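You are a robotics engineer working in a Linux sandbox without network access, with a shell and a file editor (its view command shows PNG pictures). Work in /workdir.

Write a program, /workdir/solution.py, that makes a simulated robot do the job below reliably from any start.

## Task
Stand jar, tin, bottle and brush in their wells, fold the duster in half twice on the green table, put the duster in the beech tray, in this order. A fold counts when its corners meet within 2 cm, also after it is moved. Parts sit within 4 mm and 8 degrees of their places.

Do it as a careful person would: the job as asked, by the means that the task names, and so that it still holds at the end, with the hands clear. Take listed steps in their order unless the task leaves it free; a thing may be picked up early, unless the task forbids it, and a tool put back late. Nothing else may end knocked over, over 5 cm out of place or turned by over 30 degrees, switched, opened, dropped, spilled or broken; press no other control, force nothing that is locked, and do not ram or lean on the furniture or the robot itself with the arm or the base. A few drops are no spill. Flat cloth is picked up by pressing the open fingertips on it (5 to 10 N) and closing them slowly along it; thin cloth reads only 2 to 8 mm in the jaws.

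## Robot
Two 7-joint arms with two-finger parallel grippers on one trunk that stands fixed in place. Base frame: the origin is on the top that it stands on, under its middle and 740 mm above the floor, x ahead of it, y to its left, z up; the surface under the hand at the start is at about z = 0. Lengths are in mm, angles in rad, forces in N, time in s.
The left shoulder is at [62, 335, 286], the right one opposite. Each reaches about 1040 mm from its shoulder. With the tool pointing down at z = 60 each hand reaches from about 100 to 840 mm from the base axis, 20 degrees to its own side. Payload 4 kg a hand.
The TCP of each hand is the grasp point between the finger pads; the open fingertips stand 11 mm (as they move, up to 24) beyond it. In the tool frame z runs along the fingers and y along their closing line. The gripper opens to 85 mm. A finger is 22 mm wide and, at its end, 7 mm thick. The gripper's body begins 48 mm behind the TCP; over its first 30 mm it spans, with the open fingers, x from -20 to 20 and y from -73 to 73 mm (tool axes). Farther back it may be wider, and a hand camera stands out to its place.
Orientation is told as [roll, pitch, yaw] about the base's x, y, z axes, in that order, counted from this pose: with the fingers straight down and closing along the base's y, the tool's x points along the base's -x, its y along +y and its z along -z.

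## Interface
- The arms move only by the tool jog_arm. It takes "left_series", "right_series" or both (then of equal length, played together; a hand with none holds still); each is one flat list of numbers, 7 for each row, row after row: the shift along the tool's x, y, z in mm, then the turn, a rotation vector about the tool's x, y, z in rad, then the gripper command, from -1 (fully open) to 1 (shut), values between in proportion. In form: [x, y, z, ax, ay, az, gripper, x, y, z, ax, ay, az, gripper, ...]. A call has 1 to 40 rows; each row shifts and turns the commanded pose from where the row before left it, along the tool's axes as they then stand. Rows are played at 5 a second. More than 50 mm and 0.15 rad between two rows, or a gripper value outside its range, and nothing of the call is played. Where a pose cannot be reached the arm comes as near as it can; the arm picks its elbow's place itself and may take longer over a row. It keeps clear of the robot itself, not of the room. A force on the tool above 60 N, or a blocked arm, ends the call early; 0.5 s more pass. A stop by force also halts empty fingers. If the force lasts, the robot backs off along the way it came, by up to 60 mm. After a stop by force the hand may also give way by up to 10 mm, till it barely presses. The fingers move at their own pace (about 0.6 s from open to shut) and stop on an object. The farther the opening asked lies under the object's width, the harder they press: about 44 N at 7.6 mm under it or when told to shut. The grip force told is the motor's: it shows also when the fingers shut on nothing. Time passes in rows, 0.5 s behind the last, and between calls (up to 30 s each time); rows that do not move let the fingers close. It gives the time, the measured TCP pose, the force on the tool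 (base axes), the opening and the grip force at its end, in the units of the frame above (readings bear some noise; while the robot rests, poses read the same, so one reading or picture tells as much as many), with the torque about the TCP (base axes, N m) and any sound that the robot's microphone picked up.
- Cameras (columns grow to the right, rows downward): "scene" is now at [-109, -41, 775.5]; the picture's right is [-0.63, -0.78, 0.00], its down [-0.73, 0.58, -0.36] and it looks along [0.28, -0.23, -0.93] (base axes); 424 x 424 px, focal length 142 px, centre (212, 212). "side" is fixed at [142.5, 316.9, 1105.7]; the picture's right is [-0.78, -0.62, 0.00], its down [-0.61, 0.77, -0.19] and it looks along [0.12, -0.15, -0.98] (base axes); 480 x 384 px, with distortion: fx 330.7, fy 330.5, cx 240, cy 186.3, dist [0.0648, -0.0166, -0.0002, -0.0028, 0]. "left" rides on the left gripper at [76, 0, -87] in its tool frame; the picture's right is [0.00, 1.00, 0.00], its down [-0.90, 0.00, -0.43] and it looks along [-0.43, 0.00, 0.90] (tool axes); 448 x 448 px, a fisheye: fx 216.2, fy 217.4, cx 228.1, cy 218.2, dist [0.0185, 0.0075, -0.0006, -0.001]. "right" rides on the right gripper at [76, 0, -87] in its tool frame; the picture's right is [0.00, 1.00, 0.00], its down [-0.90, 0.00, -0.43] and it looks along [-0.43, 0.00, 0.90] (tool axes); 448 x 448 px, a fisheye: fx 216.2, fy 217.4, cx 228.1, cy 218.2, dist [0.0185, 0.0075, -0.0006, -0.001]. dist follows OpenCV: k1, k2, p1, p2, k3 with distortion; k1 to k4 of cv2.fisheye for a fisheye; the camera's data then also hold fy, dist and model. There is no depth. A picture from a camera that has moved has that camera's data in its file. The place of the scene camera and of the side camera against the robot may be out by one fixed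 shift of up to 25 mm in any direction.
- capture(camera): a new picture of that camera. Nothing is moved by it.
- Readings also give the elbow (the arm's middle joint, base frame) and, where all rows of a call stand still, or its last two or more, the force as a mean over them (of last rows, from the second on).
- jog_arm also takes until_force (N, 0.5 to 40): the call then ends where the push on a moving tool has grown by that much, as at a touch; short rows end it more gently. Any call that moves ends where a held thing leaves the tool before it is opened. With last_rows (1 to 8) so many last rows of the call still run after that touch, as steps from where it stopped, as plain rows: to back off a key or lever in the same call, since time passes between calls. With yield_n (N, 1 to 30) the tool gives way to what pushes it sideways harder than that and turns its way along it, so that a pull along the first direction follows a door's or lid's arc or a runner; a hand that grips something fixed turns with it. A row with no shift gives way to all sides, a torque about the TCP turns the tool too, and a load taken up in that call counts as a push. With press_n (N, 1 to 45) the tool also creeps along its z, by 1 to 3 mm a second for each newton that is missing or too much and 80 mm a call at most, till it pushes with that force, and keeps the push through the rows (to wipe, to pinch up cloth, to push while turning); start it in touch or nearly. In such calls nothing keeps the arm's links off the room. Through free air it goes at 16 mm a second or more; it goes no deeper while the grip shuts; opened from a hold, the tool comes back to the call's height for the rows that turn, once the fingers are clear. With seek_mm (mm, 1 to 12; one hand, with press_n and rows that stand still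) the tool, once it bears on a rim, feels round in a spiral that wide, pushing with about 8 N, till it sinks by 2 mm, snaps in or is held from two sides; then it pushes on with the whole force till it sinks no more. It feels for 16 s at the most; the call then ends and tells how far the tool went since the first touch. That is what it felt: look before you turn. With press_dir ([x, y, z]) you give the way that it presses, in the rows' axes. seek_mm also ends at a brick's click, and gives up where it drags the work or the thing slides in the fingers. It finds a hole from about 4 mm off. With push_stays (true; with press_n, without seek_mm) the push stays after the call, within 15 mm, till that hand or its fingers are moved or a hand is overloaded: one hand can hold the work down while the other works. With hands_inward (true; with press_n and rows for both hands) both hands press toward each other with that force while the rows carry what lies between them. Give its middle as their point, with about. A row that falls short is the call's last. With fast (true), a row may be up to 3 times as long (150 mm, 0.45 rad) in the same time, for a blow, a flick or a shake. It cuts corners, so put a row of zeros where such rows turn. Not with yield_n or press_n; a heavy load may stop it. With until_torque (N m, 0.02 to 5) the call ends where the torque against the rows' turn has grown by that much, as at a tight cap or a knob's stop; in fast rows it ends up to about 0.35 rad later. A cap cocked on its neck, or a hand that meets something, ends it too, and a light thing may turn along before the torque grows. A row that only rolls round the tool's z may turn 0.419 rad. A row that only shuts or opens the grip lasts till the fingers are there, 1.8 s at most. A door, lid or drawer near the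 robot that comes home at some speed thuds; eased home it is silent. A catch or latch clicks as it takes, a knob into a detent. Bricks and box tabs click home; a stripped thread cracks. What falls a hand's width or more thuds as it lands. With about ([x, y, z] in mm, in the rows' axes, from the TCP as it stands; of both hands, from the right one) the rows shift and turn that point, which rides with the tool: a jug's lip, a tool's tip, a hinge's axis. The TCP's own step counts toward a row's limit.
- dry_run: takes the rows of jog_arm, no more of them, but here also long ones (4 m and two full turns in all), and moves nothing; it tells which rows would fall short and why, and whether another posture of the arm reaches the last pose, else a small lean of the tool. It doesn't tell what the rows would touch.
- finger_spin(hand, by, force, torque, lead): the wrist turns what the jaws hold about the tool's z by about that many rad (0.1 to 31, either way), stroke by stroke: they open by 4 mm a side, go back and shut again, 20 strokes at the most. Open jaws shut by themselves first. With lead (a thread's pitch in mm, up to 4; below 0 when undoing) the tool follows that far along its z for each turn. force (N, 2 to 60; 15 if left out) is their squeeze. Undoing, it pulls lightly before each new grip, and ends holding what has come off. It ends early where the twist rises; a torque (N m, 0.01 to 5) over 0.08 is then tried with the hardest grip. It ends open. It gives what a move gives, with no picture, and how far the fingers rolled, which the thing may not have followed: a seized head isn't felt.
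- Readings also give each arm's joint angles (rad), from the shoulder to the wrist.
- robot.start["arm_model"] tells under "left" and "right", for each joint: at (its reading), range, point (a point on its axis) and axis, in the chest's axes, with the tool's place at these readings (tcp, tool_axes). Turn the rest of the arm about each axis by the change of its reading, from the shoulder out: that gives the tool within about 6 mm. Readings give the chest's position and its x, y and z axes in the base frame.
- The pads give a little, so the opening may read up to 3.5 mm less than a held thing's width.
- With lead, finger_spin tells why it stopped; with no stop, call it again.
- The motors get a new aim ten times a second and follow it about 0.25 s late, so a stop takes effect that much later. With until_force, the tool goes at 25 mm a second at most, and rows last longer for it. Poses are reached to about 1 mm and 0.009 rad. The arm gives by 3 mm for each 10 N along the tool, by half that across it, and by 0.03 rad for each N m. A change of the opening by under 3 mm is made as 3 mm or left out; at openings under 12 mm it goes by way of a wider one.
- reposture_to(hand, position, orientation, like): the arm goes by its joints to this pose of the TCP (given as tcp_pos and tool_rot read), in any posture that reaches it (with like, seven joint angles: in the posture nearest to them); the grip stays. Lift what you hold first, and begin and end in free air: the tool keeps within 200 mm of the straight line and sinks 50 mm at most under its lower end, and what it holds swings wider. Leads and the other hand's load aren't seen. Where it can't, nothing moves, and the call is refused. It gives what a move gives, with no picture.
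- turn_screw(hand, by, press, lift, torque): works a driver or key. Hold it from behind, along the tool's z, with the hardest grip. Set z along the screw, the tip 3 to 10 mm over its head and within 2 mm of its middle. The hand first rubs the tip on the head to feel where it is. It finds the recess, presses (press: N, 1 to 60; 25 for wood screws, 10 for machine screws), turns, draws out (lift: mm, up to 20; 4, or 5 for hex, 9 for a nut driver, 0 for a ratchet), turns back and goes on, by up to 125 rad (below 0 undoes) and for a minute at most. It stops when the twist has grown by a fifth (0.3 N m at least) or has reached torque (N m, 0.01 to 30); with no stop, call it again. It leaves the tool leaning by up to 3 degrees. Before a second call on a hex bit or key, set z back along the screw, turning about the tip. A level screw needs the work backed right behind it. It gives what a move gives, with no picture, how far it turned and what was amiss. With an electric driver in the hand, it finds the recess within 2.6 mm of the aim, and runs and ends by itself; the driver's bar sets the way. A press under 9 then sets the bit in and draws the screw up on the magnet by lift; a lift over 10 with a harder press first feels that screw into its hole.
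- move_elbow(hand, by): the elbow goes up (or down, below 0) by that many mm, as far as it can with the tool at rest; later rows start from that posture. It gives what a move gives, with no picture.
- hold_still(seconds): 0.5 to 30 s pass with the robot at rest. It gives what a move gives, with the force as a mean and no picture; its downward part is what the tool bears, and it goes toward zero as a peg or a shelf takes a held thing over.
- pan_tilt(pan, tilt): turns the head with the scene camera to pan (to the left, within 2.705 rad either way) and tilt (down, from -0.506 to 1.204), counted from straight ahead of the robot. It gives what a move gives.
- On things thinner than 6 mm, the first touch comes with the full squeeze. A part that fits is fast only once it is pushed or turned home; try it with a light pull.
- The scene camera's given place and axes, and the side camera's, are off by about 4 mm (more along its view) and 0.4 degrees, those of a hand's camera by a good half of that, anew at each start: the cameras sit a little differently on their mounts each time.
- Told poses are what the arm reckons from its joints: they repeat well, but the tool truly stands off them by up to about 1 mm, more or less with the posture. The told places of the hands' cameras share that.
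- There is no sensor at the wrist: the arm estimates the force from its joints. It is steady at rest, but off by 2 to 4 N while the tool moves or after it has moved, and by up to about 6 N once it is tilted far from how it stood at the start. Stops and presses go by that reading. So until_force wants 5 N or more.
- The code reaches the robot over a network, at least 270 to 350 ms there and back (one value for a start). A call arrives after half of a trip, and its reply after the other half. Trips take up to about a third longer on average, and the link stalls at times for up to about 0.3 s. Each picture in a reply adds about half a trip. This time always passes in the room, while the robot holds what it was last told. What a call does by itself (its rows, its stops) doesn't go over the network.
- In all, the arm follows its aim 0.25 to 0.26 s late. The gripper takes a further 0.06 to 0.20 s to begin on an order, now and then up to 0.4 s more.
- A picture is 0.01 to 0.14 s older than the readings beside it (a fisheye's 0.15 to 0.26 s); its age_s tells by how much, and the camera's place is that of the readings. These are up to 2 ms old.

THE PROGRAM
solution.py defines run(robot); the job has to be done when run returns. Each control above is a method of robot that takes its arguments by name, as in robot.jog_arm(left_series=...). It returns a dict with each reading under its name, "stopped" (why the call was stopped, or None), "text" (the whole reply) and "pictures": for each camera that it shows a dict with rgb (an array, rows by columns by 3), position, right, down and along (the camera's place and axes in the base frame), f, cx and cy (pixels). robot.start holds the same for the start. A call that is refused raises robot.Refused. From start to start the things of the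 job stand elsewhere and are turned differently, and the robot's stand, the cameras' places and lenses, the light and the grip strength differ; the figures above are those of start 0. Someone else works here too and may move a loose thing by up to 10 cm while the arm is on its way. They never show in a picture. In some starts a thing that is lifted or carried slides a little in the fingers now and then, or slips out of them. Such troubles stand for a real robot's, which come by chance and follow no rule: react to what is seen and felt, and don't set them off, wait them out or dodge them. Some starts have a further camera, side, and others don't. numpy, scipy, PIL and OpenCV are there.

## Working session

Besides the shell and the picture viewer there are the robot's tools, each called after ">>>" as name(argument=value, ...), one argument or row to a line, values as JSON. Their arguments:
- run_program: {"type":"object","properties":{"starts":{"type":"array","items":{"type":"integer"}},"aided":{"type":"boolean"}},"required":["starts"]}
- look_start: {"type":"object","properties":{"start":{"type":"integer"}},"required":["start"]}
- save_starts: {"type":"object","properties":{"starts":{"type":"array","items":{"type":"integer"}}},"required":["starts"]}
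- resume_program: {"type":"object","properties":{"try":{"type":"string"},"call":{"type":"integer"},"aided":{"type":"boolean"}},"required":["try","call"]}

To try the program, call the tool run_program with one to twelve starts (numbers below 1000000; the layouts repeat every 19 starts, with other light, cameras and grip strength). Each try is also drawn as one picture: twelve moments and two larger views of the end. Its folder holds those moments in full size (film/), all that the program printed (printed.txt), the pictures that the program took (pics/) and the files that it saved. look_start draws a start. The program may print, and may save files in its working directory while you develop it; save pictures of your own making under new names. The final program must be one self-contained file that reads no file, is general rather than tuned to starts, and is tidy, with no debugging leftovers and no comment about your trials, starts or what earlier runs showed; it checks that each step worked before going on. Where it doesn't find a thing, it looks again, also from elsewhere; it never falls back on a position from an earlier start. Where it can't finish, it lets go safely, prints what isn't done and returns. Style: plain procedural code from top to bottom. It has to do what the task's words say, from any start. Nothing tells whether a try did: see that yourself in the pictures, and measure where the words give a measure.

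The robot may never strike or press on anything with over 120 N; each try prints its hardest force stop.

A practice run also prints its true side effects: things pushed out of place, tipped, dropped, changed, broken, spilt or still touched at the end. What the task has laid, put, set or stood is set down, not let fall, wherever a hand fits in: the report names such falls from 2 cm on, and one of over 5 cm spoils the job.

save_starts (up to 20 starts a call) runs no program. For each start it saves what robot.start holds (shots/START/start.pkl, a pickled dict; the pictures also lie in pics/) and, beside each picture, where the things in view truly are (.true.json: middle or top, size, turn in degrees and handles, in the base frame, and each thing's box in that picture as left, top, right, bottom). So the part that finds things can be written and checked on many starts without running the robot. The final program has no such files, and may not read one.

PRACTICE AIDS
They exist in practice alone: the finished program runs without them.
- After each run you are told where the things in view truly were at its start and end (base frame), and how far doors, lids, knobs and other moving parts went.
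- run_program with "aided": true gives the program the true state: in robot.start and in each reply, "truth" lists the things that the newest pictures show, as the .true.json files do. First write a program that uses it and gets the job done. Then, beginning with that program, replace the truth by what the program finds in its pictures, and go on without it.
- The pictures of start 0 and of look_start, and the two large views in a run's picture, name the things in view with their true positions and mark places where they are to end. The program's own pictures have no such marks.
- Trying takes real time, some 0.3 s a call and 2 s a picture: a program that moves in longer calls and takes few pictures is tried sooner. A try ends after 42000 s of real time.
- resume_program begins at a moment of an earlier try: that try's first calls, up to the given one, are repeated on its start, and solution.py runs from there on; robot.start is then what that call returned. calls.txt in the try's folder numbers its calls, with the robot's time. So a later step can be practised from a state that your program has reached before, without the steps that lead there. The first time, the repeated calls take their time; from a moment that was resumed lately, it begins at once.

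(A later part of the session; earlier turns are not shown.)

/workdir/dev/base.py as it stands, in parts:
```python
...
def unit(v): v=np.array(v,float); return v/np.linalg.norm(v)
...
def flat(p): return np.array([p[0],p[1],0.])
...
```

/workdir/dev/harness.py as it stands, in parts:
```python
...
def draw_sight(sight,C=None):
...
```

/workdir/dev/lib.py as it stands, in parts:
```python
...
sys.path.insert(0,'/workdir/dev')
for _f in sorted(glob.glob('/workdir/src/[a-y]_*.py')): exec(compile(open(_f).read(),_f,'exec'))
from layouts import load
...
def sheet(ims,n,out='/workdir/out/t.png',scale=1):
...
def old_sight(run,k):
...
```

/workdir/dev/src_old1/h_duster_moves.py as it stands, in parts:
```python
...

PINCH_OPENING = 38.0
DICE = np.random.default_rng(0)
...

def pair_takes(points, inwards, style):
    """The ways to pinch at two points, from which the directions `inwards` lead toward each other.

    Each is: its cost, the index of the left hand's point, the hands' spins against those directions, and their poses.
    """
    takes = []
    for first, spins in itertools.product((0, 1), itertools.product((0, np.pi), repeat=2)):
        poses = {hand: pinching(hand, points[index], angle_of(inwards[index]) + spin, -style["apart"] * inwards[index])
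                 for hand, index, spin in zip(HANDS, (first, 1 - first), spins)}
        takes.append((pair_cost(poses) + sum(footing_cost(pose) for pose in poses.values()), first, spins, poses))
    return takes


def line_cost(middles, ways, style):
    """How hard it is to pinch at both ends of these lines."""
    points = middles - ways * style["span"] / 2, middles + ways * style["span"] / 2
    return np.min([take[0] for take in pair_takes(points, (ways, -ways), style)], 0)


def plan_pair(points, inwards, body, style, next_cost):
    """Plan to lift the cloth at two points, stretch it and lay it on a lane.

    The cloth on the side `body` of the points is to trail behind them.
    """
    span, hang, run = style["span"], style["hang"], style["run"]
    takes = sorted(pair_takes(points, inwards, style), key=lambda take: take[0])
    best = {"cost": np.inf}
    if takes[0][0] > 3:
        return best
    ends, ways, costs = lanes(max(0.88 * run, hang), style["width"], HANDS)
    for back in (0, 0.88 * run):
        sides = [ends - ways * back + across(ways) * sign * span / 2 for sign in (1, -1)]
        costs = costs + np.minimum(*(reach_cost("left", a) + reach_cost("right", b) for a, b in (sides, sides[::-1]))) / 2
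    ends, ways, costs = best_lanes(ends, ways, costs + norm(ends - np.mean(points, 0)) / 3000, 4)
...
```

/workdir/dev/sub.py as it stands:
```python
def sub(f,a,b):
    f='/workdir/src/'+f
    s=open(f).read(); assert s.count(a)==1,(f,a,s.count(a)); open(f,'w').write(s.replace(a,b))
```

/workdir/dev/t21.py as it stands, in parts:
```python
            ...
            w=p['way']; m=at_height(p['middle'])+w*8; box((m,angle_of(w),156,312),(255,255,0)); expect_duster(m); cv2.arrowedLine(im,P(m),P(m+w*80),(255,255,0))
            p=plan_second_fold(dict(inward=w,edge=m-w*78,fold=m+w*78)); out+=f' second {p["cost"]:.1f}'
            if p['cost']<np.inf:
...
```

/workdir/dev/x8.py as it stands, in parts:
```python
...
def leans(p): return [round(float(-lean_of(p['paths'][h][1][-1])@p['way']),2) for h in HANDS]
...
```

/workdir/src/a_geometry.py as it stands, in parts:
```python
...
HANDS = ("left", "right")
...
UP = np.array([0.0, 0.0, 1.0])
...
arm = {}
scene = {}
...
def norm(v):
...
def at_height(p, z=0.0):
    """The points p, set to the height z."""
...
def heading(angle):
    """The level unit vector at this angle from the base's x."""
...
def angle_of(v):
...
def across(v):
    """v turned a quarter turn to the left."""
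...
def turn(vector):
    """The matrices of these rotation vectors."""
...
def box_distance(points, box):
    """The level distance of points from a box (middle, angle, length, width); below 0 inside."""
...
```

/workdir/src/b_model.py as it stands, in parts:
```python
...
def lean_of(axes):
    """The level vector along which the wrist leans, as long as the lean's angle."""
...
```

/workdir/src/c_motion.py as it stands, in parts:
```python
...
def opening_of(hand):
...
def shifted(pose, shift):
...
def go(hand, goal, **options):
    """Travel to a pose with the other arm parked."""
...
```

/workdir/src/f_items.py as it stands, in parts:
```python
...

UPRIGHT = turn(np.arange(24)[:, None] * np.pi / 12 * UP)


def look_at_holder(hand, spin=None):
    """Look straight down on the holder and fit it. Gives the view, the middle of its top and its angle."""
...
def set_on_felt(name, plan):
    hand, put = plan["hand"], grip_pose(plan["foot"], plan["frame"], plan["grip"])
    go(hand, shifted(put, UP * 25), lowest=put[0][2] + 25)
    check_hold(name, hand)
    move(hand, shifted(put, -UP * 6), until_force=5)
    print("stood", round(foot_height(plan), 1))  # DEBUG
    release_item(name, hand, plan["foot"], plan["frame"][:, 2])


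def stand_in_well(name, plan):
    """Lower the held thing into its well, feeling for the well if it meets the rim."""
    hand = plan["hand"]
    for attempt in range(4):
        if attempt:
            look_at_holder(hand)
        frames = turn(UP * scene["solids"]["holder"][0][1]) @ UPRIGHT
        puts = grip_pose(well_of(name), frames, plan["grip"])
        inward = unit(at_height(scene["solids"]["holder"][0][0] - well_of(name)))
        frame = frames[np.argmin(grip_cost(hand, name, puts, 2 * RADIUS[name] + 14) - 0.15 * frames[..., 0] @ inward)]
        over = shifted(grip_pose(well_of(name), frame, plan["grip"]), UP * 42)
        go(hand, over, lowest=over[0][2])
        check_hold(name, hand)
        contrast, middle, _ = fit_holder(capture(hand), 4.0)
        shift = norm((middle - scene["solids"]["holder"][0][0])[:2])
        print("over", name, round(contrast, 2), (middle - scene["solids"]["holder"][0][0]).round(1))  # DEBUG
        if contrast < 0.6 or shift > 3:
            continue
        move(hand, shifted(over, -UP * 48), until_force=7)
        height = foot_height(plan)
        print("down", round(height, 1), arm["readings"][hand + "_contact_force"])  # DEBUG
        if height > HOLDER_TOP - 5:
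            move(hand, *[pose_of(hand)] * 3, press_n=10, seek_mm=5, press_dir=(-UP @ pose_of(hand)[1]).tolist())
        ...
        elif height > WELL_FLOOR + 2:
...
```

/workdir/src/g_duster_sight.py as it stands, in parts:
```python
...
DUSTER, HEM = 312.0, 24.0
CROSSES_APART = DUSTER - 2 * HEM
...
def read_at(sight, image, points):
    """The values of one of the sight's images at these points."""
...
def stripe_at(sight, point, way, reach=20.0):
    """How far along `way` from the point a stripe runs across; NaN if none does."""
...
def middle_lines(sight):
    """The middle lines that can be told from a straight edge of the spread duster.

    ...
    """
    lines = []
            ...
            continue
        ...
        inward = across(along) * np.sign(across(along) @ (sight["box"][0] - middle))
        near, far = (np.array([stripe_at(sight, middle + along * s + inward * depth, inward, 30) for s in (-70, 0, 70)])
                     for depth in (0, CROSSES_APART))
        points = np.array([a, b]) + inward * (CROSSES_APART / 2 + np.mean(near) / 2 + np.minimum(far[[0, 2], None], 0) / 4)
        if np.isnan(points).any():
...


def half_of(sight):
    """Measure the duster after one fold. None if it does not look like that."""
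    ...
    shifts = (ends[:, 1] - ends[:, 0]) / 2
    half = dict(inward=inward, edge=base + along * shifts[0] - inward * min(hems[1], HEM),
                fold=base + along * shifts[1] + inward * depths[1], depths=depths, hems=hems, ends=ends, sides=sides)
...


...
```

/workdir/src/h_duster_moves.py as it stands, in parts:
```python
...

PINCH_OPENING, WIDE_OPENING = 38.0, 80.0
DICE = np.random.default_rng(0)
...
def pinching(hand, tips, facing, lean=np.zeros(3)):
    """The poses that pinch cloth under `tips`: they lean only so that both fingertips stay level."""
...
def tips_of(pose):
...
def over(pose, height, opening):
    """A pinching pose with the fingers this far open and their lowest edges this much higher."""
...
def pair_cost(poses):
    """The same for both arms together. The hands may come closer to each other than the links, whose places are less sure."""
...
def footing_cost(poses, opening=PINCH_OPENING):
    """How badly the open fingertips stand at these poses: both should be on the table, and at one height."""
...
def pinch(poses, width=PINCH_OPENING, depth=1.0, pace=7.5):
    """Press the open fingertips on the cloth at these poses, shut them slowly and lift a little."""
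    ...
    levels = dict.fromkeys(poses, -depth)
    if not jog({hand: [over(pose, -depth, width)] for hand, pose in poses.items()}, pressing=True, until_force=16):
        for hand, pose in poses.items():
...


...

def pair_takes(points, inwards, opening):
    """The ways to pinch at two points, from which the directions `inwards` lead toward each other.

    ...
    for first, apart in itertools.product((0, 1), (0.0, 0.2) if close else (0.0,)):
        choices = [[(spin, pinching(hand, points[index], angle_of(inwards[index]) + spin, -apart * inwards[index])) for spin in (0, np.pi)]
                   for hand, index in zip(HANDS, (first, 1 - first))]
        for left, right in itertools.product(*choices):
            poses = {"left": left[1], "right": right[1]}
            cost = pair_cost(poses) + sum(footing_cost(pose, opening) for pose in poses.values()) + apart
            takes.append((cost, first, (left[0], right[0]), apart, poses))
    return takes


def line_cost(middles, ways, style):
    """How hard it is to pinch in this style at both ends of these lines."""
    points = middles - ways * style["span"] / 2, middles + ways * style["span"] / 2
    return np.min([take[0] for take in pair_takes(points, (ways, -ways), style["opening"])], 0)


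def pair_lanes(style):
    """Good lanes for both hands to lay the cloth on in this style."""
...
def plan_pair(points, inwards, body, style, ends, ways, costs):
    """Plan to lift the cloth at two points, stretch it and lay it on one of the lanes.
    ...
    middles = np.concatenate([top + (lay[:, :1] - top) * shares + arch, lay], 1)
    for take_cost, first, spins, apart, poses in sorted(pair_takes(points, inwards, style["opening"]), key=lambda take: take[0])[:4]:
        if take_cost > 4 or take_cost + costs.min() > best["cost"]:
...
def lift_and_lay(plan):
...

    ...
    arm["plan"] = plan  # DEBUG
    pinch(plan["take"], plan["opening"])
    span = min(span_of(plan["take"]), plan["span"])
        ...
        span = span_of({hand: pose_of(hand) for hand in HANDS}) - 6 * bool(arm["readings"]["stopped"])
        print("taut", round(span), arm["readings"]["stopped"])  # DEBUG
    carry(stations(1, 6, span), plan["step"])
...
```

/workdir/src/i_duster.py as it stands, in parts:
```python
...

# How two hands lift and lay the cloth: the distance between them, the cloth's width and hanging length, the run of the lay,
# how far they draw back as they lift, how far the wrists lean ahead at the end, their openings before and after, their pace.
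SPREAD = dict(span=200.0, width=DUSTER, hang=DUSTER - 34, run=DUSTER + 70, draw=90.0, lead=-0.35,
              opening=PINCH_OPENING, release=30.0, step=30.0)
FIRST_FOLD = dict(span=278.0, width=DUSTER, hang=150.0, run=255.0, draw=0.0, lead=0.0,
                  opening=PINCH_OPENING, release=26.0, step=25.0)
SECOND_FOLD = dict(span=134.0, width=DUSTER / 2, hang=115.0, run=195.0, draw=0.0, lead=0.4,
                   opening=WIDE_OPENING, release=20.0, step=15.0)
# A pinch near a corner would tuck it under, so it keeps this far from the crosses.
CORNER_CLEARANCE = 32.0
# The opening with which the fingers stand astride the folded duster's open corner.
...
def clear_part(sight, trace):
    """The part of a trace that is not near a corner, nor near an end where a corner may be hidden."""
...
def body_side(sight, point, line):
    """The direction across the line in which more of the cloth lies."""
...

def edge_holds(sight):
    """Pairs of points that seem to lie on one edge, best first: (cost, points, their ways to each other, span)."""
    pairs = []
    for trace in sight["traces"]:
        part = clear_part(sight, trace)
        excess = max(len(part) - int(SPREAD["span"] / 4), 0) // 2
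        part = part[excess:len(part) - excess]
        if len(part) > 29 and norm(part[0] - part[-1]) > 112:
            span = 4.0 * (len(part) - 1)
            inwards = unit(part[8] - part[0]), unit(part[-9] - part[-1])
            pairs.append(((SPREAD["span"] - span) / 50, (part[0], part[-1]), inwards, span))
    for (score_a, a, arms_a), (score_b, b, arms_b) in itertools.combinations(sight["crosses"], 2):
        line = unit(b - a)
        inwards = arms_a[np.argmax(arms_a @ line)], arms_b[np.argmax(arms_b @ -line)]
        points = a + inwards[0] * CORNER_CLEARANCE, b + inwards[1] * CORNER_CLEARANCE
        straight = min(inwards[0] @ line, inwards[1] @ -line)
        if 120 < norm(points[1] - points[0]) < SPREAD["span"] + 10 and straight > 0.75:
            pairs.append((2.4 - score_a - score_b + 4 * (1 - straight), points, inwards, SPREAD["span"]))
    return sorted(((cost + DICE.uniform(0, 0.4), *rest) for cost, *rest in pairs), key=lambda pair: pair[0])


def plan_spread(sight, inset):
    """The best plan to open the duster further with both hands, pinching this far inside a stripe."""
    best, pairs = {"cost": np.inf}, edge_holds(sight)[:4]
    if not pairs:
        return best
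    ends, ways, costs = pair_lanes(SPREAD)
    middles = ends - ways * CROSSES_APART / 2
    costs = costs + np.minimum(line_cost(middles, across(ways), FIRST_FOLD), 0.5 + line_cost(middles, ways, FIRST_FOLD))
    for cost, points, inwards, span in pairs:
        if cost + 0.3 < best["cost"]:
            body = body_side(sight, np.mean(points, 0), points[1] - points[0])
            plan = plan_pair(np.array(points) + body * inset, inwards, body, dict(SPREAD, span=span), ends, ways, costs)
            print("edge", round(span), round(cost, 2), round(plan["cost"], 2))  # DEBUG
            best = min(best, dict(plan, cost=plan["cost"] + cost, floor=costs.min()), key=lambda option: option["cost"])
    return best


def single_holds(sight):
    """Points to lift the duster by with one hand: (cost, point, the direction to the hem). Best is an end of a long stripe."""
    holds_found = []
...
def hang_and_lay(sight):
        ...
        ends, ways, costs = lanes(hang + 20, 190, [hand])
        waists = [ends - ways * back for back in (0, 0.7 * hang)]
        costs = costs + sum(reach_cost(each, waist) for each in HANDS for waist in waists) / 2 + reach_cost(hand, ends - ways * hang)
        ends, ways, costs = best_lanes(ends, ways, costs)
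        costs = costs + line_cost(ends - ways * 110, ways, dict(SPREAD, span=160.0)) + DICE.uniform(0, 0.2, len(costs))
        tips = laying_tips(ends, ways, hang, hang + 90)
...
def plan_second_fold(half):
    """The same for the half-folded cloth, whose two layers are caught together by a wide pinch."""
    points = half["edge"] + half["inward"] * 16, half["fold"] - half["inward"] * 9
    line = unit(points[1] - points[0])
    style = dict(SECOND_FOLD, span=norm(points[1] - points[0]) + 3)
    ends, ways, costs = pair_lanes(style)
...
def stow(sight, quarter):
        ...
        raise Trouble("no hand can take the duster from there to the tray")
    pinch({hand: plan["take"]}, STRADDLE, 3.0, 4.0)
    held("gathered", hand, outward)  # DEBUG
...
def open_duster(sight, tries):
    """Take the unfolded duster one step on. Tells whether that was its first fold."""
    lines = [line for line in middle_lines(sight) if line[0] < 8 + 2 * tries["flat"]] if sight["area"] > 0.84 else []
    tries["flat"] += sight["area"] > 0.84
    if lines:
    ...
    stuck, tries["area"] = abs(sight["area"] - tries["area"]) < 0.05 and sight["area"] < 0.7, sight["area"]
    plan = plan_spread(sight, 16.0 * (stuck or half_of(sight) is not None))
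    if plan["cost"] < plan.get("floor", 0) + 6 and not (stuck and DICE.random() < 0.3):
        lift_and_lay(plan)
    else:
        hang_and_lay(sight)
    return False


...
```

```bash
cd /workdir; python3 dev/brief.py 069_start0 069_start1 069_start2 069_start3 069_start4 069_start5 069_start6 069_start9 069_start13 069_start14
```

```text
start0 | 33:.17 Hl [2.4] | 34:.38 Hl [2.4] | 35:.50 P188/1.7 [3.3,2.1] | 36:.76 P200/2.0 [2.1,2.1] | 37:.94 P272/1.0 [2.4,2.4] | 38:.51 P136/0.5 [3.6,4.5] | 40:.27 T [2.4] | 43:.28 | 44:.28 Hl [3.6] | 45:.33 Hr [4.5] | 46:.40 P200/2.5 [2.7,2.4] | 47:.45 Hl [2.7] | 48:.42 Hl [2.1] | 49:.51 P156/3.0 [2.4,2.4] | 50:.69 P184/1.4 [2.1,2.1] | 51:.96 P273/0.8 [2.1,2.4] | 52:.51 P136/1.0 [4.8,2.7] | 54:.27 T [4.8] | 57:.23 

start1 | 57:.19 Hr [2.4] | 58:.37 Hl [0.0] <left hand has not caught the d> | 60:.37 Hl [2.4] | 61:.42 P120/4.3 [2.0,2.0] | 62:.69 P176/1.5 [2.0,2.0] | 63:.96 P272/0.6 [2.4,2.4] | 65:.51 P133/0.7 [4.8,3.2] | 68:.25 T [4.0] | 71:.22 

start2 | 52:.15 Hl [4.0] | 54:.21 Hr [5.3] | 55:.32 Hr [4.7] | 57:.30 Hr [2.8] | 59:.30 Hr [3.1] | 60:.37 P192/1.0 [2.5,1.2] slip | 61:.45 P156/5.0 [1.9,1.6] | 62:.82 P172/2.5 [1.9,1.9] | 63:.85 P272/4.8 [2.5,2.5] | 64:.52 P135/1.0 [4.7,5.6] | 66:.27 T [5.6] | 69:.22 | 70:.22 Hl [2.5] | 71:.35 Hr [3.1] | 72:.36 Hr [2.5] | 74:.27 Hr [3.7] | 76:.28 Hr [2.5] | 77:.40 Hr [2.5] | 78:.28 

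start3 | 31:.19 Hl [0.0] <left hand has not caught the d> | 32:.20 Hl [8.1] | 34:.27 Hl [10.4] | 35:.34 Hr [2.2] | 36:.31 Hr [1.9] | 37:.44 P128/2.9 [3.3,2.2] | 38:.62 P172/4.2 [2.2,2.2] | 39:.94 P196/1.8 [2.2,1.9] | 40:.94 P275/1.7 [2.2,1.9] | 42:.51 P135/1.1 [3.3,4.4] | 44:.27 T [4.4] | 47:.19 | 48:.18 Hl [5.9] | 50:.24 Hr [2.2] | 51:.42 P200/1.9 [2.2,2.2] | 52:.96 P270/1.6 [2.2,2.2] | 54:.51 P135/1.1 [8.1,7.8] | 56:.26 T [2.2] | 62:.24 | 63:.24 Hl [1.9] | 64:.30 Hr [3.3] | 66:.27 Hr [3.0] | 68:.26 

start4 | 31:.15 Hl [3.6] | 32:.39 Hr [2.4] | 33:.49 Hr [2.4] | 34:.34 Hr [2.8] | 35:.42 P200/5.8 [2.8,2.4] | 36:.85 P269/2.7 [2.4,2.0] | 37:.50 P132/2.9 [6.0,3.2] | 39:.28 T [3.2] | 43:.26 | 44:.27 Hl [2.0] | 45:.32 Hr [2.8] | 47:.35 Hr [3.2] | 49:.23 Hr [2.4] | 50:.38 Hr [2.8] | 51:.39 P200/4.6 [3.2,2.0] | 53:.39 P156/7.1 [2.4,2.0] | 54:.85 P188/5.8 [2.4,2.0] | 55:.92 P269/4.5 [2.4,2.4] | 56:.51 P134/5.7 [2.8,4.0] sort | 58:.27 T [8.4] | 61:.20 | 62:.18 Hl [0.0] <left hand has not caught the d> | 63:.19 

start5 | 31:.23 Hl [2.5] | 32:.50 Hr [2.2] | 33:.34 P124/5.0 [10.1,2.2] | 34:.91 P275/1.2 [2.5,2.5] | 35:.51 P134/0.5 [4.7,4.3] | 37:.27 T [4.0] | 40:.20 

start6 | 44:.25 Hl [2.2] | 45:.37 P164/1.9 [2.2,2.2] | 47:.33 P200/1.9 [4.1,1.9] | 48:.55 P168/1.8 [0.0,1.9] <left hand has not caught the d> | 50:.56 Hr [2.2] | 51:.32 P148/2.3 [1.9,2.2] | 52:.52 P140/4.0 [1.9,2.2] | 53:.96 P196/0.9 [1.9,1.9] | 54:.92 P273/2.0 [2.2,2.2] | 55:.51 P136/0.5 [3.3,3.3] | 57:.29 T [0.0] <left hand has not caught the d> | 59:.29 T [2.2] | 63:.28 | 64:.29 Hl [1.9] | 65:.38 Hl [5.2] | 67:.23 Hr [3.0] | 69:.28 Hl [2.2] | 70:.42 P120/3.1 [2.2,1.9] | 71:.89 P196/1.3 [1.9,2.2] | 72:.95 

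start9 | 32:.20 Hl [2.5] | 33:.33 Hl [3.7] | 34:.38 P200/1.8 [1.9,2.5] | 35:.25 Hl [3.1] | 37:.34 Hl [2.5] | 38:.35 P200/2.8 [0.9,1.9] slip | 40:.44 Hl [0.0] <left hand has not caught the d> | 42:.43 Hl [2.5] | 43:.36 Hl [1.6] | 44:.42 P156/2.0 [2.8,2.5] | 45:.50 Hl [2.5] | 46:.35 P200/1.9 [2.5,2.5] | 48:.28 Hr [2.8] | 50:.27 P200/1.9 [5.9,2.5] | 52:.27 Hl [3.1] | 54:.34 Hl [3.1] | 56:.32 Hl [1.9] | 57:.30 Hl [3.7] | 59:.27 Hr [1.9] | 61:.23 Hl [3.7] | 63:.31 Hl [1.9] | 65:.25 

start13 | 31:.12 Hl [2.4] | 33:.32 Hr [1.9] | 34:.29 Hr [2.4] | 35:.43 P200/4.6 [3.2,0.0] <right hand has not caught the > | 36:.41 Hr [2.4] | 37:.38 Hr [1.9] | 38:.34 P160/4.0 [2.9,1.9] | 39:.66 P200/6.7 <left hand cannot reach the dus> | 40:.66 Hr [1.9] | 41:.50 P132/5.3 [2.9,3.2] | 43:.34 P172/7.0 [2.4,3.5] | 44:.41 P200/4.9 [1.9,2.4] | 45:.71 Hr [1.9] | 46:.45 Hr [1.9] | 47:.40 Hr [2.4] | 48:.37 Hl [1.9] | 49:.44 Hr [1.9] | 50:.41 Hr [2.4] | 51:.26 Hr [2.4] | 53:.35 Hr [2.4] | 54:.39 Hr [1.6] | 55:.35 Hr [1.9] | 57:.31 Hr [3.2] | 59:.18 

start14 | 28:.17 Hl [4.4] | 30:.31 Hr [2.4] | 31:.48 P140/5.3 [2.0,2.0] | 32:.75 P164/4.4 [1.6,2.0] | 33:.86 P156/5.0 [0.0,2.0] <left hand has not caught the d> | 35:.83 P188/6.0 [2.4,1.6] | 36:.73 Hr [2.4] | 37:.40 Hr [3.2] | 38:.25 Hr [3.2] | 40:.25 Hr [4.8] | 42:.24 Hr [2.0] | 44:.23 Hr [2.4] | 45:.40 Hr [1.6] | 46:.28 Hr [4.8] | 48:.35 P172/4.1 sort [2.8,1.6] | 49:.57 Hl [2.8] | 50:.45 Hl [2.0] | 51:.33 Hr [3.2] | 52:.26 P200/5.4 [5.2,3.6] | 53:.32 Hl [2.4] | 54:.38 Hr [2.0] | 55:.46 
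```

```bash
cd /workdir; python3 dev/crops.py 7 0.7 260 069_start9:32-35,37,38,40,42-46,48,50,52,54,56,57,59,61,63
```

```text
(no output)
```

View /workdir/out/t.png

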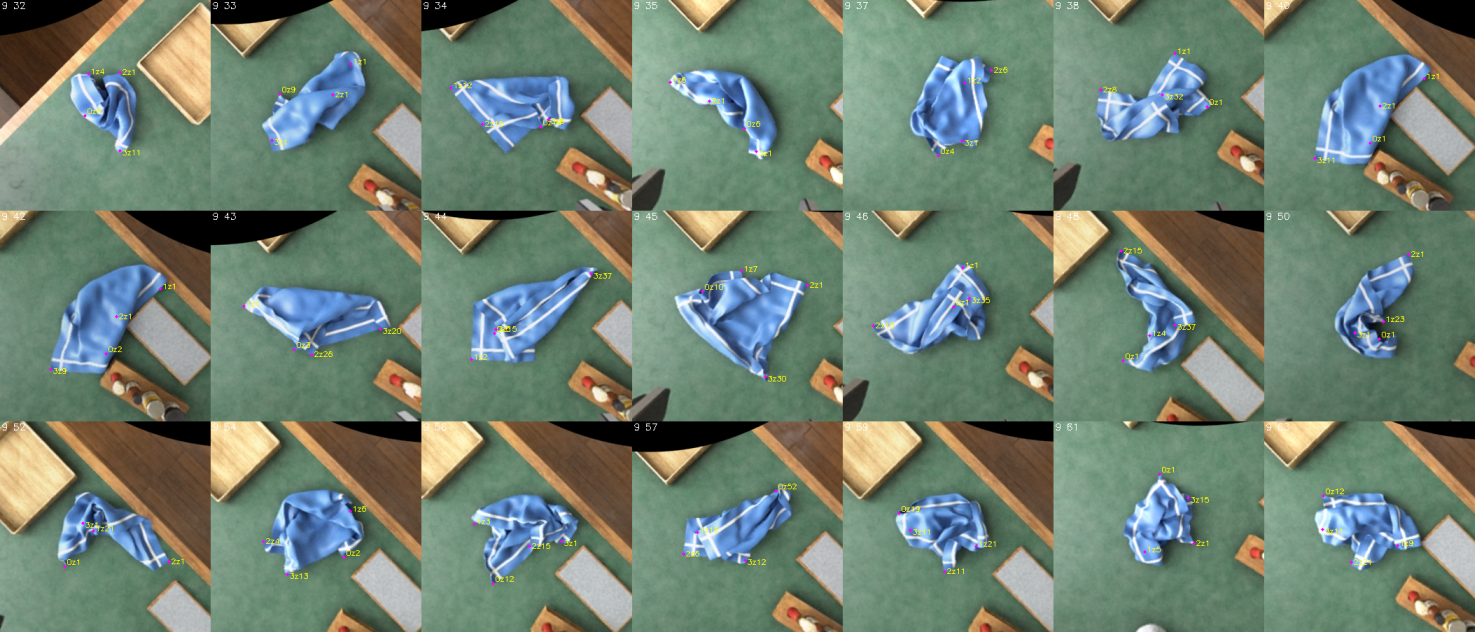

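```bash
cd /workdir; python3 dev/crops.py 7 0.7 300 069_start13:35-41,43-46,47,48,49 069_start14:31-33,35-36,48-49; grep -h taut runs/069*/log.txt | cut -c1-60 | sort | uniq -c | sort -k3 -n | awk '{printf "%s:%s%s  ", $1,$3,($4=="None"?"":"*")}'; cat dev/lay.py
```

```text
1:131*  1:141*  1:149*  1:156  1:158  1:166*  1:169*  1:175*  1:188  1:191*  1:192  1:199  2:200  1:201  exec(open('/workdir/dev/lib.py').read())
from layouts import rect
def true_scene(i):
    T=load(i); S={}
    def yaw(t): return math.radians([v for k,v in t.items() if 'deg' in k or 'turn' in k or 'yaw' in k][0])
    t=T['green table_top']; scene['table']=at_height(np.array(t['top'],float)),yaw(t),*TABLE_SIZE
    for n,k,size,h in(('holder','oak holder',HOLDER_SIZE,HOLDER_TOP),('board','polish board',BOARD_SIZE,BOARD_TOP),('tray','beech tray',TRAY_SIZE,TRAY_TOP)):
        t=T.get(k) or T[k+'_top']; S[n]=(at_height(np.array(t.get('centre') or t['top'],float)),yaw(t),*size),h
    scene['solids']=S
    for n in BANDS: keep_item(n,well_of(n),UP)
    choose_parks()
    return T
def plot(k=0.22):
    im=np.zeros((int(1500*k),int(1900*k),3),np.uint8)
    P=lambda p:(int((1100-p[1])*k),int((1000-p[0])*k))
    def box(b,c): cv2.polylines(im,[np.array([P(q) for q in rect(b[0],b[2:],math.degrees(b[1]))])],True,c,1)
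    box(scene['table'],(0,160,0))
    for n,(b,h) in scene['solids'].items(): box(b,(0,200,255) if n!='board' else (180,180,180))
    for f in (*SHOULDER.values(),(0,0)): cv2.circle(im,P(f),int(50*k),(255,255,255),-1)
    return im,P,box
```

View /workdir/out/t.png

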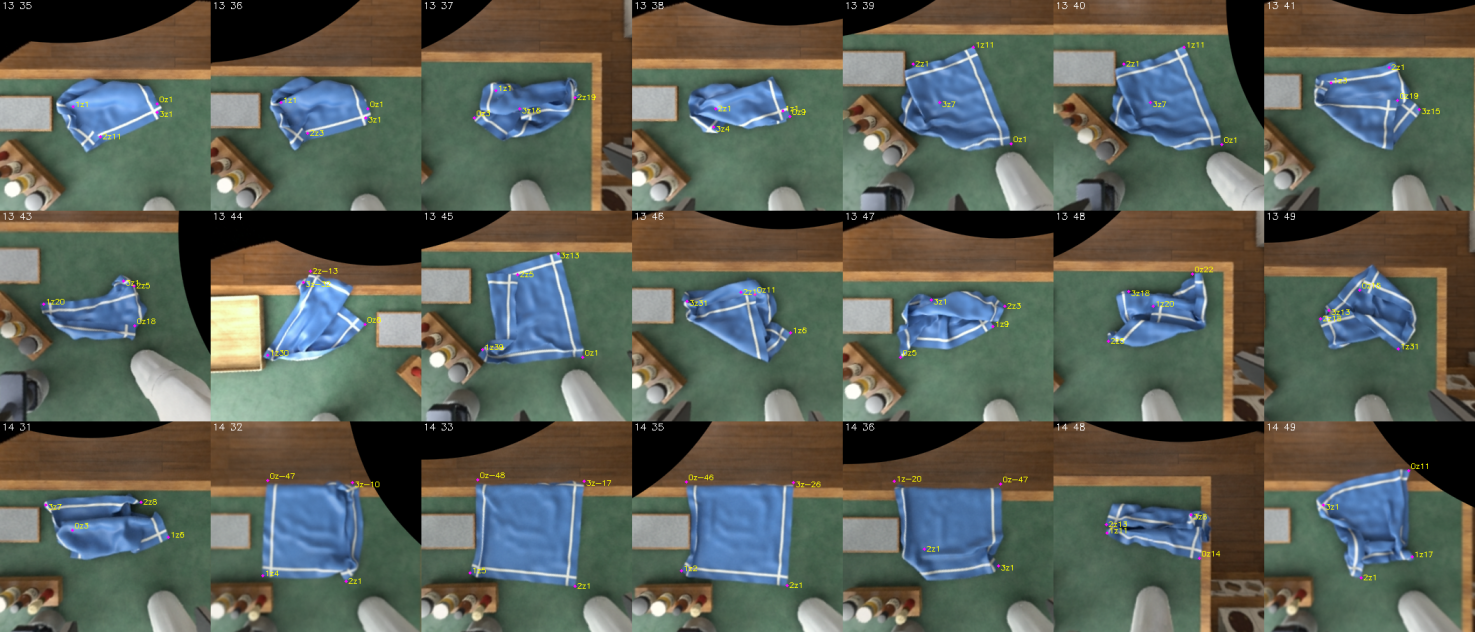

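```bash
cd /workdir; python3 dev/t21.py 2>&1 | cut -c1-75
```

```text
0: spread 0.4/0.7 first 0.3/0.8 second 0.6 sw -0.2 lean [[-0.1, 0.1], [0.1,
1: spread 0.4/0.7 first 0.1/0.6 second 0.6 sw 0.2 lean [[0.0, 0.2], [-0.0, 
2: spread 0.5/0.9 first 0.3/0.7 second 1.6 sw 0.0 lean [[-0.2, 0.0], [0.0, 
3: spread 0.3/1.3 first 0.3/0.7 second 1.3 sw -0.5 lean [[-0.2, 0.0], [0.2,
4: spread 1.5/2.9 first 0.7/2.7 second 6.3 sw 0.0 lean [[-0.0, 0.0], [0.0, 
5: spread 0.4/0.9 first 0.2/0.6 second 0.5 sw -0.3 lean [[-0.2, 0.1], [0.2,
6: spread 0.5/0.7 first 0.4/0.8 second 2.1 sw 0.2 lean [[0.0, -0.0], [-0.4,
7: spread 1.6/2.3 first 1.5/3.0 second 1.2 sw -1.4 lean [[-0.2, 0.0], [0.2,
8: spread 0.3/1.3 first 0.3/0.7 second 1.3 sw -0.5 lean [[-0.2, 0.0], [0.2,
9: spread 0.3/0.5 first 0.1/0.5 second 0.7 sw -0.5 lean [[-0.1, 0.1], [0.1,
10: spread 0.2/1.0 first 0.2/0.7 second 0.6 sw -0.2 lean [[0.0, 0.3], [-0.0
11: spread 0.4/1.0 first 0.3/0.8 second 0.5 sw -0.2 lean [[-0.2, 0.1], [0.2
12: spread 0.4/1.6 first 0.4/1.0 second 1.7 sw -0.2 lean [[0.1, -0.0], [-0.
13: spread 1.2/5.5 first 0.7/2.5 second 1.1 sw -1.4 lean [[-0.2, 0.0], [0.2
14: spread 1.9/5.9 first 1.0/2.4 second 0.8 sw -0.9 lean [[-0.2, 0.1], [0.2
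15: spread 0.3/0.4 first 0.3/0.6 second 0.5 sw 0.0 lean [[-0.1, 0.1], [0.1,
16: spread 0.4/0.5 first 0.4/1.1 second 0.5 sw 0.2 lean [[0.2, 0.1], [-0.2,
17: spread 0.1/0.6 first 0.2/0.6 second 0.6 sw -0.2 lean [[0.0, 0.3], [-0.0
18: spread 0.5/1.1 first 0.3/0.7 second 1.9 sw 0.0 lean [[-0.1, 0.0], [0.0,
```

View /workdir/out/t.png

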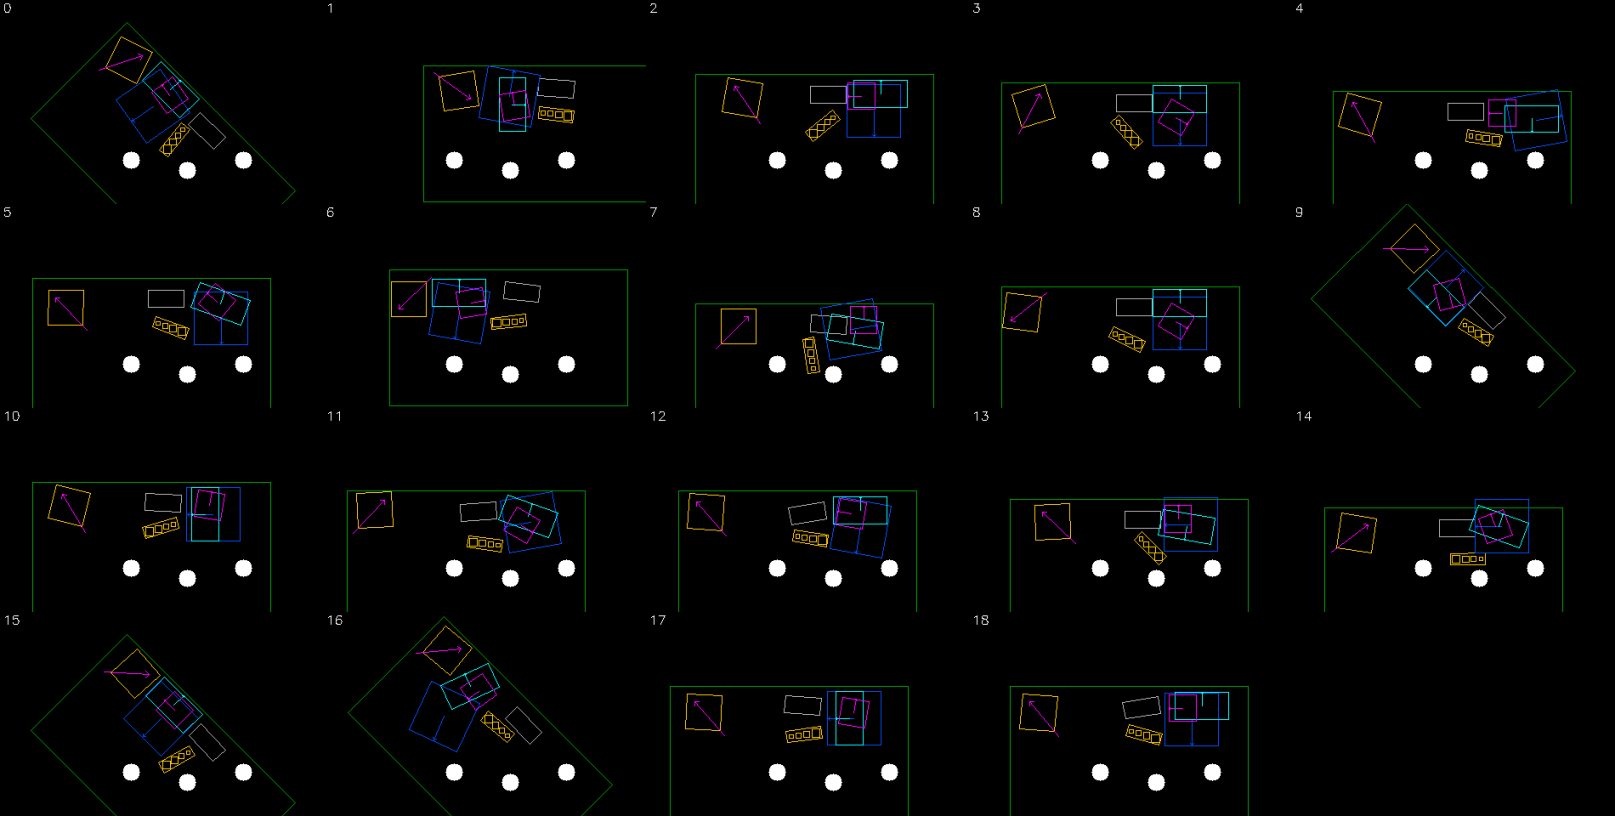

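```bash
cd /workdir; cp -r src src_069; cat > /tmp/e1.py <<'EOF'
exec(open('/workdir/dev/sub.py').read())
f='h_duster_moves.py'
sub(f,'PINCH_OPENING, WIDE_OPENING = 38.0, 80.0','PINCH_OPENING = 38.0')
sub(f,'pressing=True, until_force=16):','pressing=True, until_force=14 + 2 * depth):')
sub(f,'''def pair_takes(points, inwards, opening):''','''def pair_takes(points, inwards, style):''')
sub(f,'''        choices = [[(spin, pinching(hand, points[index], angle_of(inwards[index]) + spin, -apart * inwards[index])) for spin in (0, np.pi)]
                   for hand, index in zip(HANDS, (first, 1 - first))]
        for left, right in itertools.product(*choices):
            poses = {"left": left[1], "right": right[1]}
            cost = pair_cost(poses) + sum(footing_cost(pose, opening) for pose in poses.values()) + apart
            takes.append((cost, first, (left[0], right[0]), apart, poses))
''','''        leans = -max(apart, style["tilt"]) * inwards[0], -apart * inwards[1]
        choices = [[(spin, pinching(hand, points[index], angle_of(inwards[index]) + spin, leans[index])) for spin in (0, np.pi)]
                   for hand, index in zip(HANDS, (first, 1 - first))]
        for left, right in itertools.product(*choices):
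            poses = {"left": left[1], "right": right[1]}
            tilt = -np.sum(lean_of(poses[HANDS[first]][1]) * inwards[0], -1)
            cost = (pair_cost(poses) + sum(footing_cost(pose, style["opening"]) for pose in poses.values()) + apart
                    + 50 * style["tilt"] * np.maximum(style["tilt"] - 0.1 - tilt, 0) ** 2)
            takes.append((cost, first, (left[0], right[0]), max(apart, 0.4 * style["tilt"]), poses))
''')
sub(f,'pair_takes(points, (ways, -ways), style["opening"])','pair_takes(points, (ways, -ways), style)')
sub(f,'pair_takes(points, inwards, style["opening"]), key','pair_takes(points, inwards, style), key')
sub(f,'pinch(plan["take"], plan["opening"])','pinch(plan["take"], plan["opening"], plan["depth"])')
sub(f,'''print("taut", round(span), arm["readings"]["stopped"])  # DEBUG''','''print("taut", round(span), arm["readings"]["stopped"], [(arm["readings"][hand + "_contact_force"], opening_of(hand)) for hand in HANDS])  # DEBUG''')
f='i_duster.py'
s=open('/workdir/src/'+f).read()
a=s.index('# How two hands lift'); b=s.index('# A pinch near a corner')
s=s[:a]+'''# How two hands lift and lay the cloth: the distance between them, the cloth's width and hanging length, the run of the lay,
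# how far they draw back as they lift, how far the first wrist leans outward at the pinch and both lean ahead at the end,
# how deep they press, their openings before and after, their pace.
SPREAD = dict(span=200.0, width=DUSTER, hang=DUSTER - 34, run=DUSTER + 70, draw=90.0, tilt=0.0, lead=-0.35,
              depth=1.0, opening=PINCH_OPENING, release=30.0, step=30.0)
STRETCH = dict(SPREAD, span=330.0, width=380.0, hang=250.0, run=320.0, draw=0.0, lead=0.0)
FIRST_FOLD = dict(SPREAD, span=278.0, hang=150.0, run=255.0, draw=0.0, lead=0.0, release=26.0, step=25.0)
SECOND_FOLD = dict(span=130.0, width=DUSTER / 2, hang=155.0, run=260.0, draw=0.0, tilt=0.4, lead=0.4,
                   depth=2.0, opening=40.0, release=20.0, step=15.0)
'''+s[b:]
a=s.index('def edge_holds'); b=s.index('def single_holds')
s=s[:a]+'''def edge_holds(sight):
    """Pairs of points on one stripe: (cost, points, their ways to each other, the length of stripe between them)."""
    pairs = []
    for trace in sight["traces"][:4]:
        part = clear_part(sight, trace)
        count = min(len(part), int(SPREAD["span"] / 4) + 1)
        for length in {count, min(count, 36)}:
            for first in {0, len(part) - length} if length < count else {(len(part) - length) // 2}:
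                piece = part[first:first + length]
                if length > 29 and norm(piece[0] - piece[-1]) > 112:
                    span = 4.0 * (length - 1)
                    inwards = unit(piece[8] - piece[0]), unit(piece[-9] - piece[-1])
                    pairs.append(((SPREAD["span"] - span) / 50 + DICE.uniform(0, 0.4), piece[[0, -1]], inwards, span))
    return sorted(pairs, key=lambda pair: pair[0])


def far_holds(sight):
    """Pairs of points far apart that lie near the hem, or at the ends of the heap: (cost, points)."""
    places = [(0.0, point) for trace in sight["traces"] if len(clear_part(sight, trace)) for point in clear_part(sight, trace)[[0, -1]]]
    places += [(1 - score, place + way * CORNER_CLEARANCE) for score, place, ways in sight["crosses"] for way in ways]
    cloth = at_height(sight["points"][sight["mask"]])
    for way in heading(sight["box"][1] + np.arange(8) * np.pi / 4):
        ring = cloth[np.abs(norm(cloth - cloth[np.argmax(cloth @ way)]) - 66) < 4]
        places.append((0.8, ring.mean(0)))
    inner = ndimage.binary_erosion(sight["mask"], iterations=4).astype(np.float32)
    places = [(doubt + DICE.uniform(0, 0.3), point) for doubt, point in places if read_at(sight, inner, point) > 0.5
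              and all(norm(point - place) > CORNER_CLEARANCE - 3 for _, place, _ in sight["crosses"])]
    pairs = [(doubt_a + doubt_b + max(STRETCH["span"] - norm(b - a), 0) / 80, np.array([a, b]))
             for (doubt_a, a), (doubt_b, b) in itertools.combinations(places, 2) if 130 < norm(b - a) < STRETCH["span"] + 20]
    return sorted(pairs, key=lambda pair: pair[0])


def plan_spread(sight, inset):
    """The best plan to lift the duster by one edge, pinching this far inside its stripe, and lay it out flat."""
    best, pairs = {"cost": np.inf}, edge_holds(sight)
    if not pairs:
        return best
    ends, ways, costs = pair_lanes(SPREAD)
    middles = ends - ways * CROSSES_APART / 2
    costs = costs + np.minimum(line_cost(middles, across(ways), FIRST_FOLD), 0.5 + line_cost(middles, ways, FIRST_FOLD))
    for cost, points, inwards, span in pairs:
        if cost + 0.3 < best["cost"]:
            body = body_side(sight, np.mean(points, 0), points[1] - points[0])
            plan = plan_pair(points + body * inset, inwards, body, dict(SPREAD, span=span), ends, ways, costs - costs.min())
            print("edge", round(span), round(cost, 2), round(plan["cost"], 2))  # DEBUG
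            best = min(best, dict(plan, cost=plan["cost"] + cost), key=lambda option: option["cost"])
    return best


def plan_stretch(sight):
    """The best plan to lift the duster by two points far apart: pulled taut, it falls into one plain fold and shows an edge."""
    best, (ends, ways, costs) = {"cost": np.inf}, pair_lanes(STRETCH)
    costs = costs + np.minimum(*(line_cost(ends - ways * 100 + across(ways) * sign * 80, unit(ways + across(ways) * sign), SPREAD)
                                 for sign in (1, -1)))
    for (cost, points), sign in itertools.product(far_holds(sight)[:10], (1, -1)):
        if cost + 0.3 < best["cost"]:
            line = unit(points[1] - points[0])
            plan = plan_pair(points, (line, -line), across(line) * sign, STRETCH, ends, ways, costs - costs.min())
            best = min(best, dict(plan, cost=plan["cost"] + cost), key=lambda option: option["cost"])
    return best


'''+s[b:]
open('/workdir/src/'+f,'w').write(s)
sub(f,'''        waists = [ends - ways * back for back in (0, 0.7 * hang)]''','''        waists = [ends - ways * back for back in (0, 0.7 * hang)]''')
sub(f,'''line_cost(ends - ways * 110, ways, dict(SPREAD, span=160.0))''','''line_cost(ends - ways * 150, ways, dict(STRETCH, span=300.0))''')
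sub(f,'''    """The same for the half-folded cloth, whose two layers are caught together by a wide pinch."""
    points = half["edge"] + half["inward"] * 16, half["fold"] - half["inward"] * 9
    line = unit(points[1] - points[0])
    style = dict(SECOND_FOLD, span=norm(points[1] - points[0]) + 3)''','''    """The same for the half-folded cloth. A tilted pinch close to the hem catches both its layers."""
    points = half["hem"] + half["inward"] * 17.5, half["fold"] - half["inward"] * 9
    line = unit(points[1] - points[0])
    style = dict(SECOND_FOLD, span=norm(points[1] - points[0]))''')
sub(f,'STRADDLE, 3.0, 4.0)','STRADDLE, 8.0, 4.0)')
sub(f,'''    lines = [line for line in middle_lines(sight) if line[0] < 8 + 2 * tries["flat"]] if sight["area"] > 0.84 else []
    tries["flat"] += sight["area"] > 0.84''','''    lines = [line for line in middle_lines(sight) if line[0] < 8 + 2 * tries["flat"]] if sight["area"] > 0.72 else []
    tries["flat"] += sight["area"] > 0.8''')
sub(f,'''    plan = plan_spread(sight, 16.0 * (stuck or half_of(sight) is not None))
    if plan["cost"] < plan.get("floor", 0) + 6 and not (stuck and DICE.random() < 0.3):
        lift_and_lay(plan)''','''    plan = plan_spread(sight, 16.0 * (stuck or half_of(sight) is not None))
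    if plan["cost"] > 5 or (stuck and DICE.random() < 0.3):
        other = plan_stretch(sight)
        print("stretch", round(other["cost"], 2))  # DEBUG
        plan = other if other["cost"] < plan["cost"] - 2 or plan["cost"] <= 5 else plan
    if plan["cost"] < 7 + 3 * sight["area"] and not (stuck and DICE.random() < 0.3):
        lift_and_lay(plan)''')
f='g_duster_sight.py'
sub(f,'edge=base + along * shifts[0] - inward * min(hems[1], HEM),','hem=base + along * shifts[0] - inward * (hems[1] - 1.5),')
sub(f,'''        near, far = (np.array([stripe_at(sight, middle + along * s + inward * depth, inward, 30) for s in (-70, 0, 70)])
                     for depth in (0, CROSSES_APART))
''','''        places = middle + along * np.array([-70, 0, 70])[:, None] + inward * np.array([0, CROSSES_APART])[:, None, None]
        near, far = (np.array([stripe_at(sight, place, inward, 30) for place in row]) for row in places)
        far[box_distance(places[1], scene["table"]) > -8] = 0
''')
f='f_items.py'
sub(f,'''        if attempt:
            look_at_holder(hand)
''','''        before = scene["solids"]["holder"][0][0]
        confirmed = attempt > 0 and norm((look_at_holder(hand)[1] - before)[:2]) < 4
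''')
sub(f,'if contrast < 0.6 or shift > 3:','if (contrast < 0.6 or shift > 3) and not confirmed:')
sub(f,'go(hand, over, lowest=over[0][2])','go(hand, over, lowest=over[0][2], step=CARRYING_STEP)')
sub(f,'go(hand, shifted(put, UP * 25), lowest=put[0][2] + 25)','go(hand, shifted(put, UP * 25), lowest=put[0][2] + 25, step=CARRYING_STEP)')
sub(f,'UPRIGHT = turn(np.arange(24)[:, None] * np.pi / 12 * UP)\n','UPRIGHT = turn(np.arange(24)[:, None] * np.pi / 12 * UP)\nCARRYING_STEP = 15.0\n')
EOF
python3 /tmp/e1.py; sed -i 's/edge=m-w\*78/hem=m-w*78/' dev/t21.py
cat > dev/t30.py <<'EOF'
# offline: which move would be chosen on saved states
exec(open('/workdir/dev/lib.py').read())
import builtins
_p=builtins.print; log=[]
def print(*a,**k): log.append(a)
ims=[]
def lift_and_lay(plan): arm['chosen']=plan
def hang_and_lay(sight): arm['chosen']=None
def record(*a): pass
for a in sys.argv[2:]:
    run,ks=a.split(':')
    for k in [k for part in ks.split(',') for k in range(int(part.split('-')[0]),int(part.split('-')[-1])+1)]:
        for h in HANDS: arm[h,'missed']=[]
        s,C=old_sight(run,k); scene['solids']['duster']=s['box'],60.; t0=time.time(); del log[:]
        f=open_duster(s,dict(flat=0,area=0.)); p=arm['chosen']; im=draw_sight(s,C); P=s['points']; px=lambda q:tuple(int(round(v)) for v in ((P[-1,-1]-q)[1::-1]/2))
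        tag='H' if p is None else ('F' if f else 'S' if p['span']>300 else 'E')+f'{p["span"]:.0f}/{p["cost"]:.1f}'
        if p:
            for h,c in zip(HANDS,((0,255,0),(0,0,255))): cv2.circle(im,px(tips_of(p['take'][h])),5,c,2); cv2.arrowedLine(im,px(tips_of(p['paths'][h])[5]),px(tips_of(p['paths'][h])[-1]),c,1,tipLength=.05)
        cv2.putText(im,f'{run.split("start")[1]}:{k} {tag}',(2,14),0,.55,(255,255,255)); ims.append(im)
        _p(f'{k}:{tag}({time.time()-t0:.0f}s)',end=' ',flush=True)
sheet(ims,7,scale=float(sys.argv[1]))
EOF
python3 dev/t30.py 0.66 069_start9:33,34,37,38,40,43,45,46,48,52,54,57,59,63 069_start13:33,35,37,39,45,46,47 069_start14:30,32,33,35,36,45,49
```

```text
33:S330/3.9(5s) 34:S330/1.9(1s) 37:S330/3.2(5s) 38:S330/1.8(2s) 40:S330/2.3(6s) 43:S330/2.3(1s) 45:S330/2.2(1s) 46:S330/2.0(2s) 48:S330/2.5(5s) 52:S330/2.7(3s) 54:S330/3.9(4s) 57:S330/3.0(3s) 59:H(1s) 63:S330/3.0(1s) 33:H(1s) 35:S330/2.1(7s) 37:S330/2.3(2s) 39:S330/5.2(8s) 45:S330/1.3(8s) 46:S330/3.4(10s) 47:E120/3.8(1s) 30:S330/3.2(4s) 32:E160/2.8(4s) 33:E156/3.2(5s) 35:E184/3.4(4s) 36:S330/1.7(7s) 45:S330/3.2(10s) 49:S330/4.0(7s) 
```

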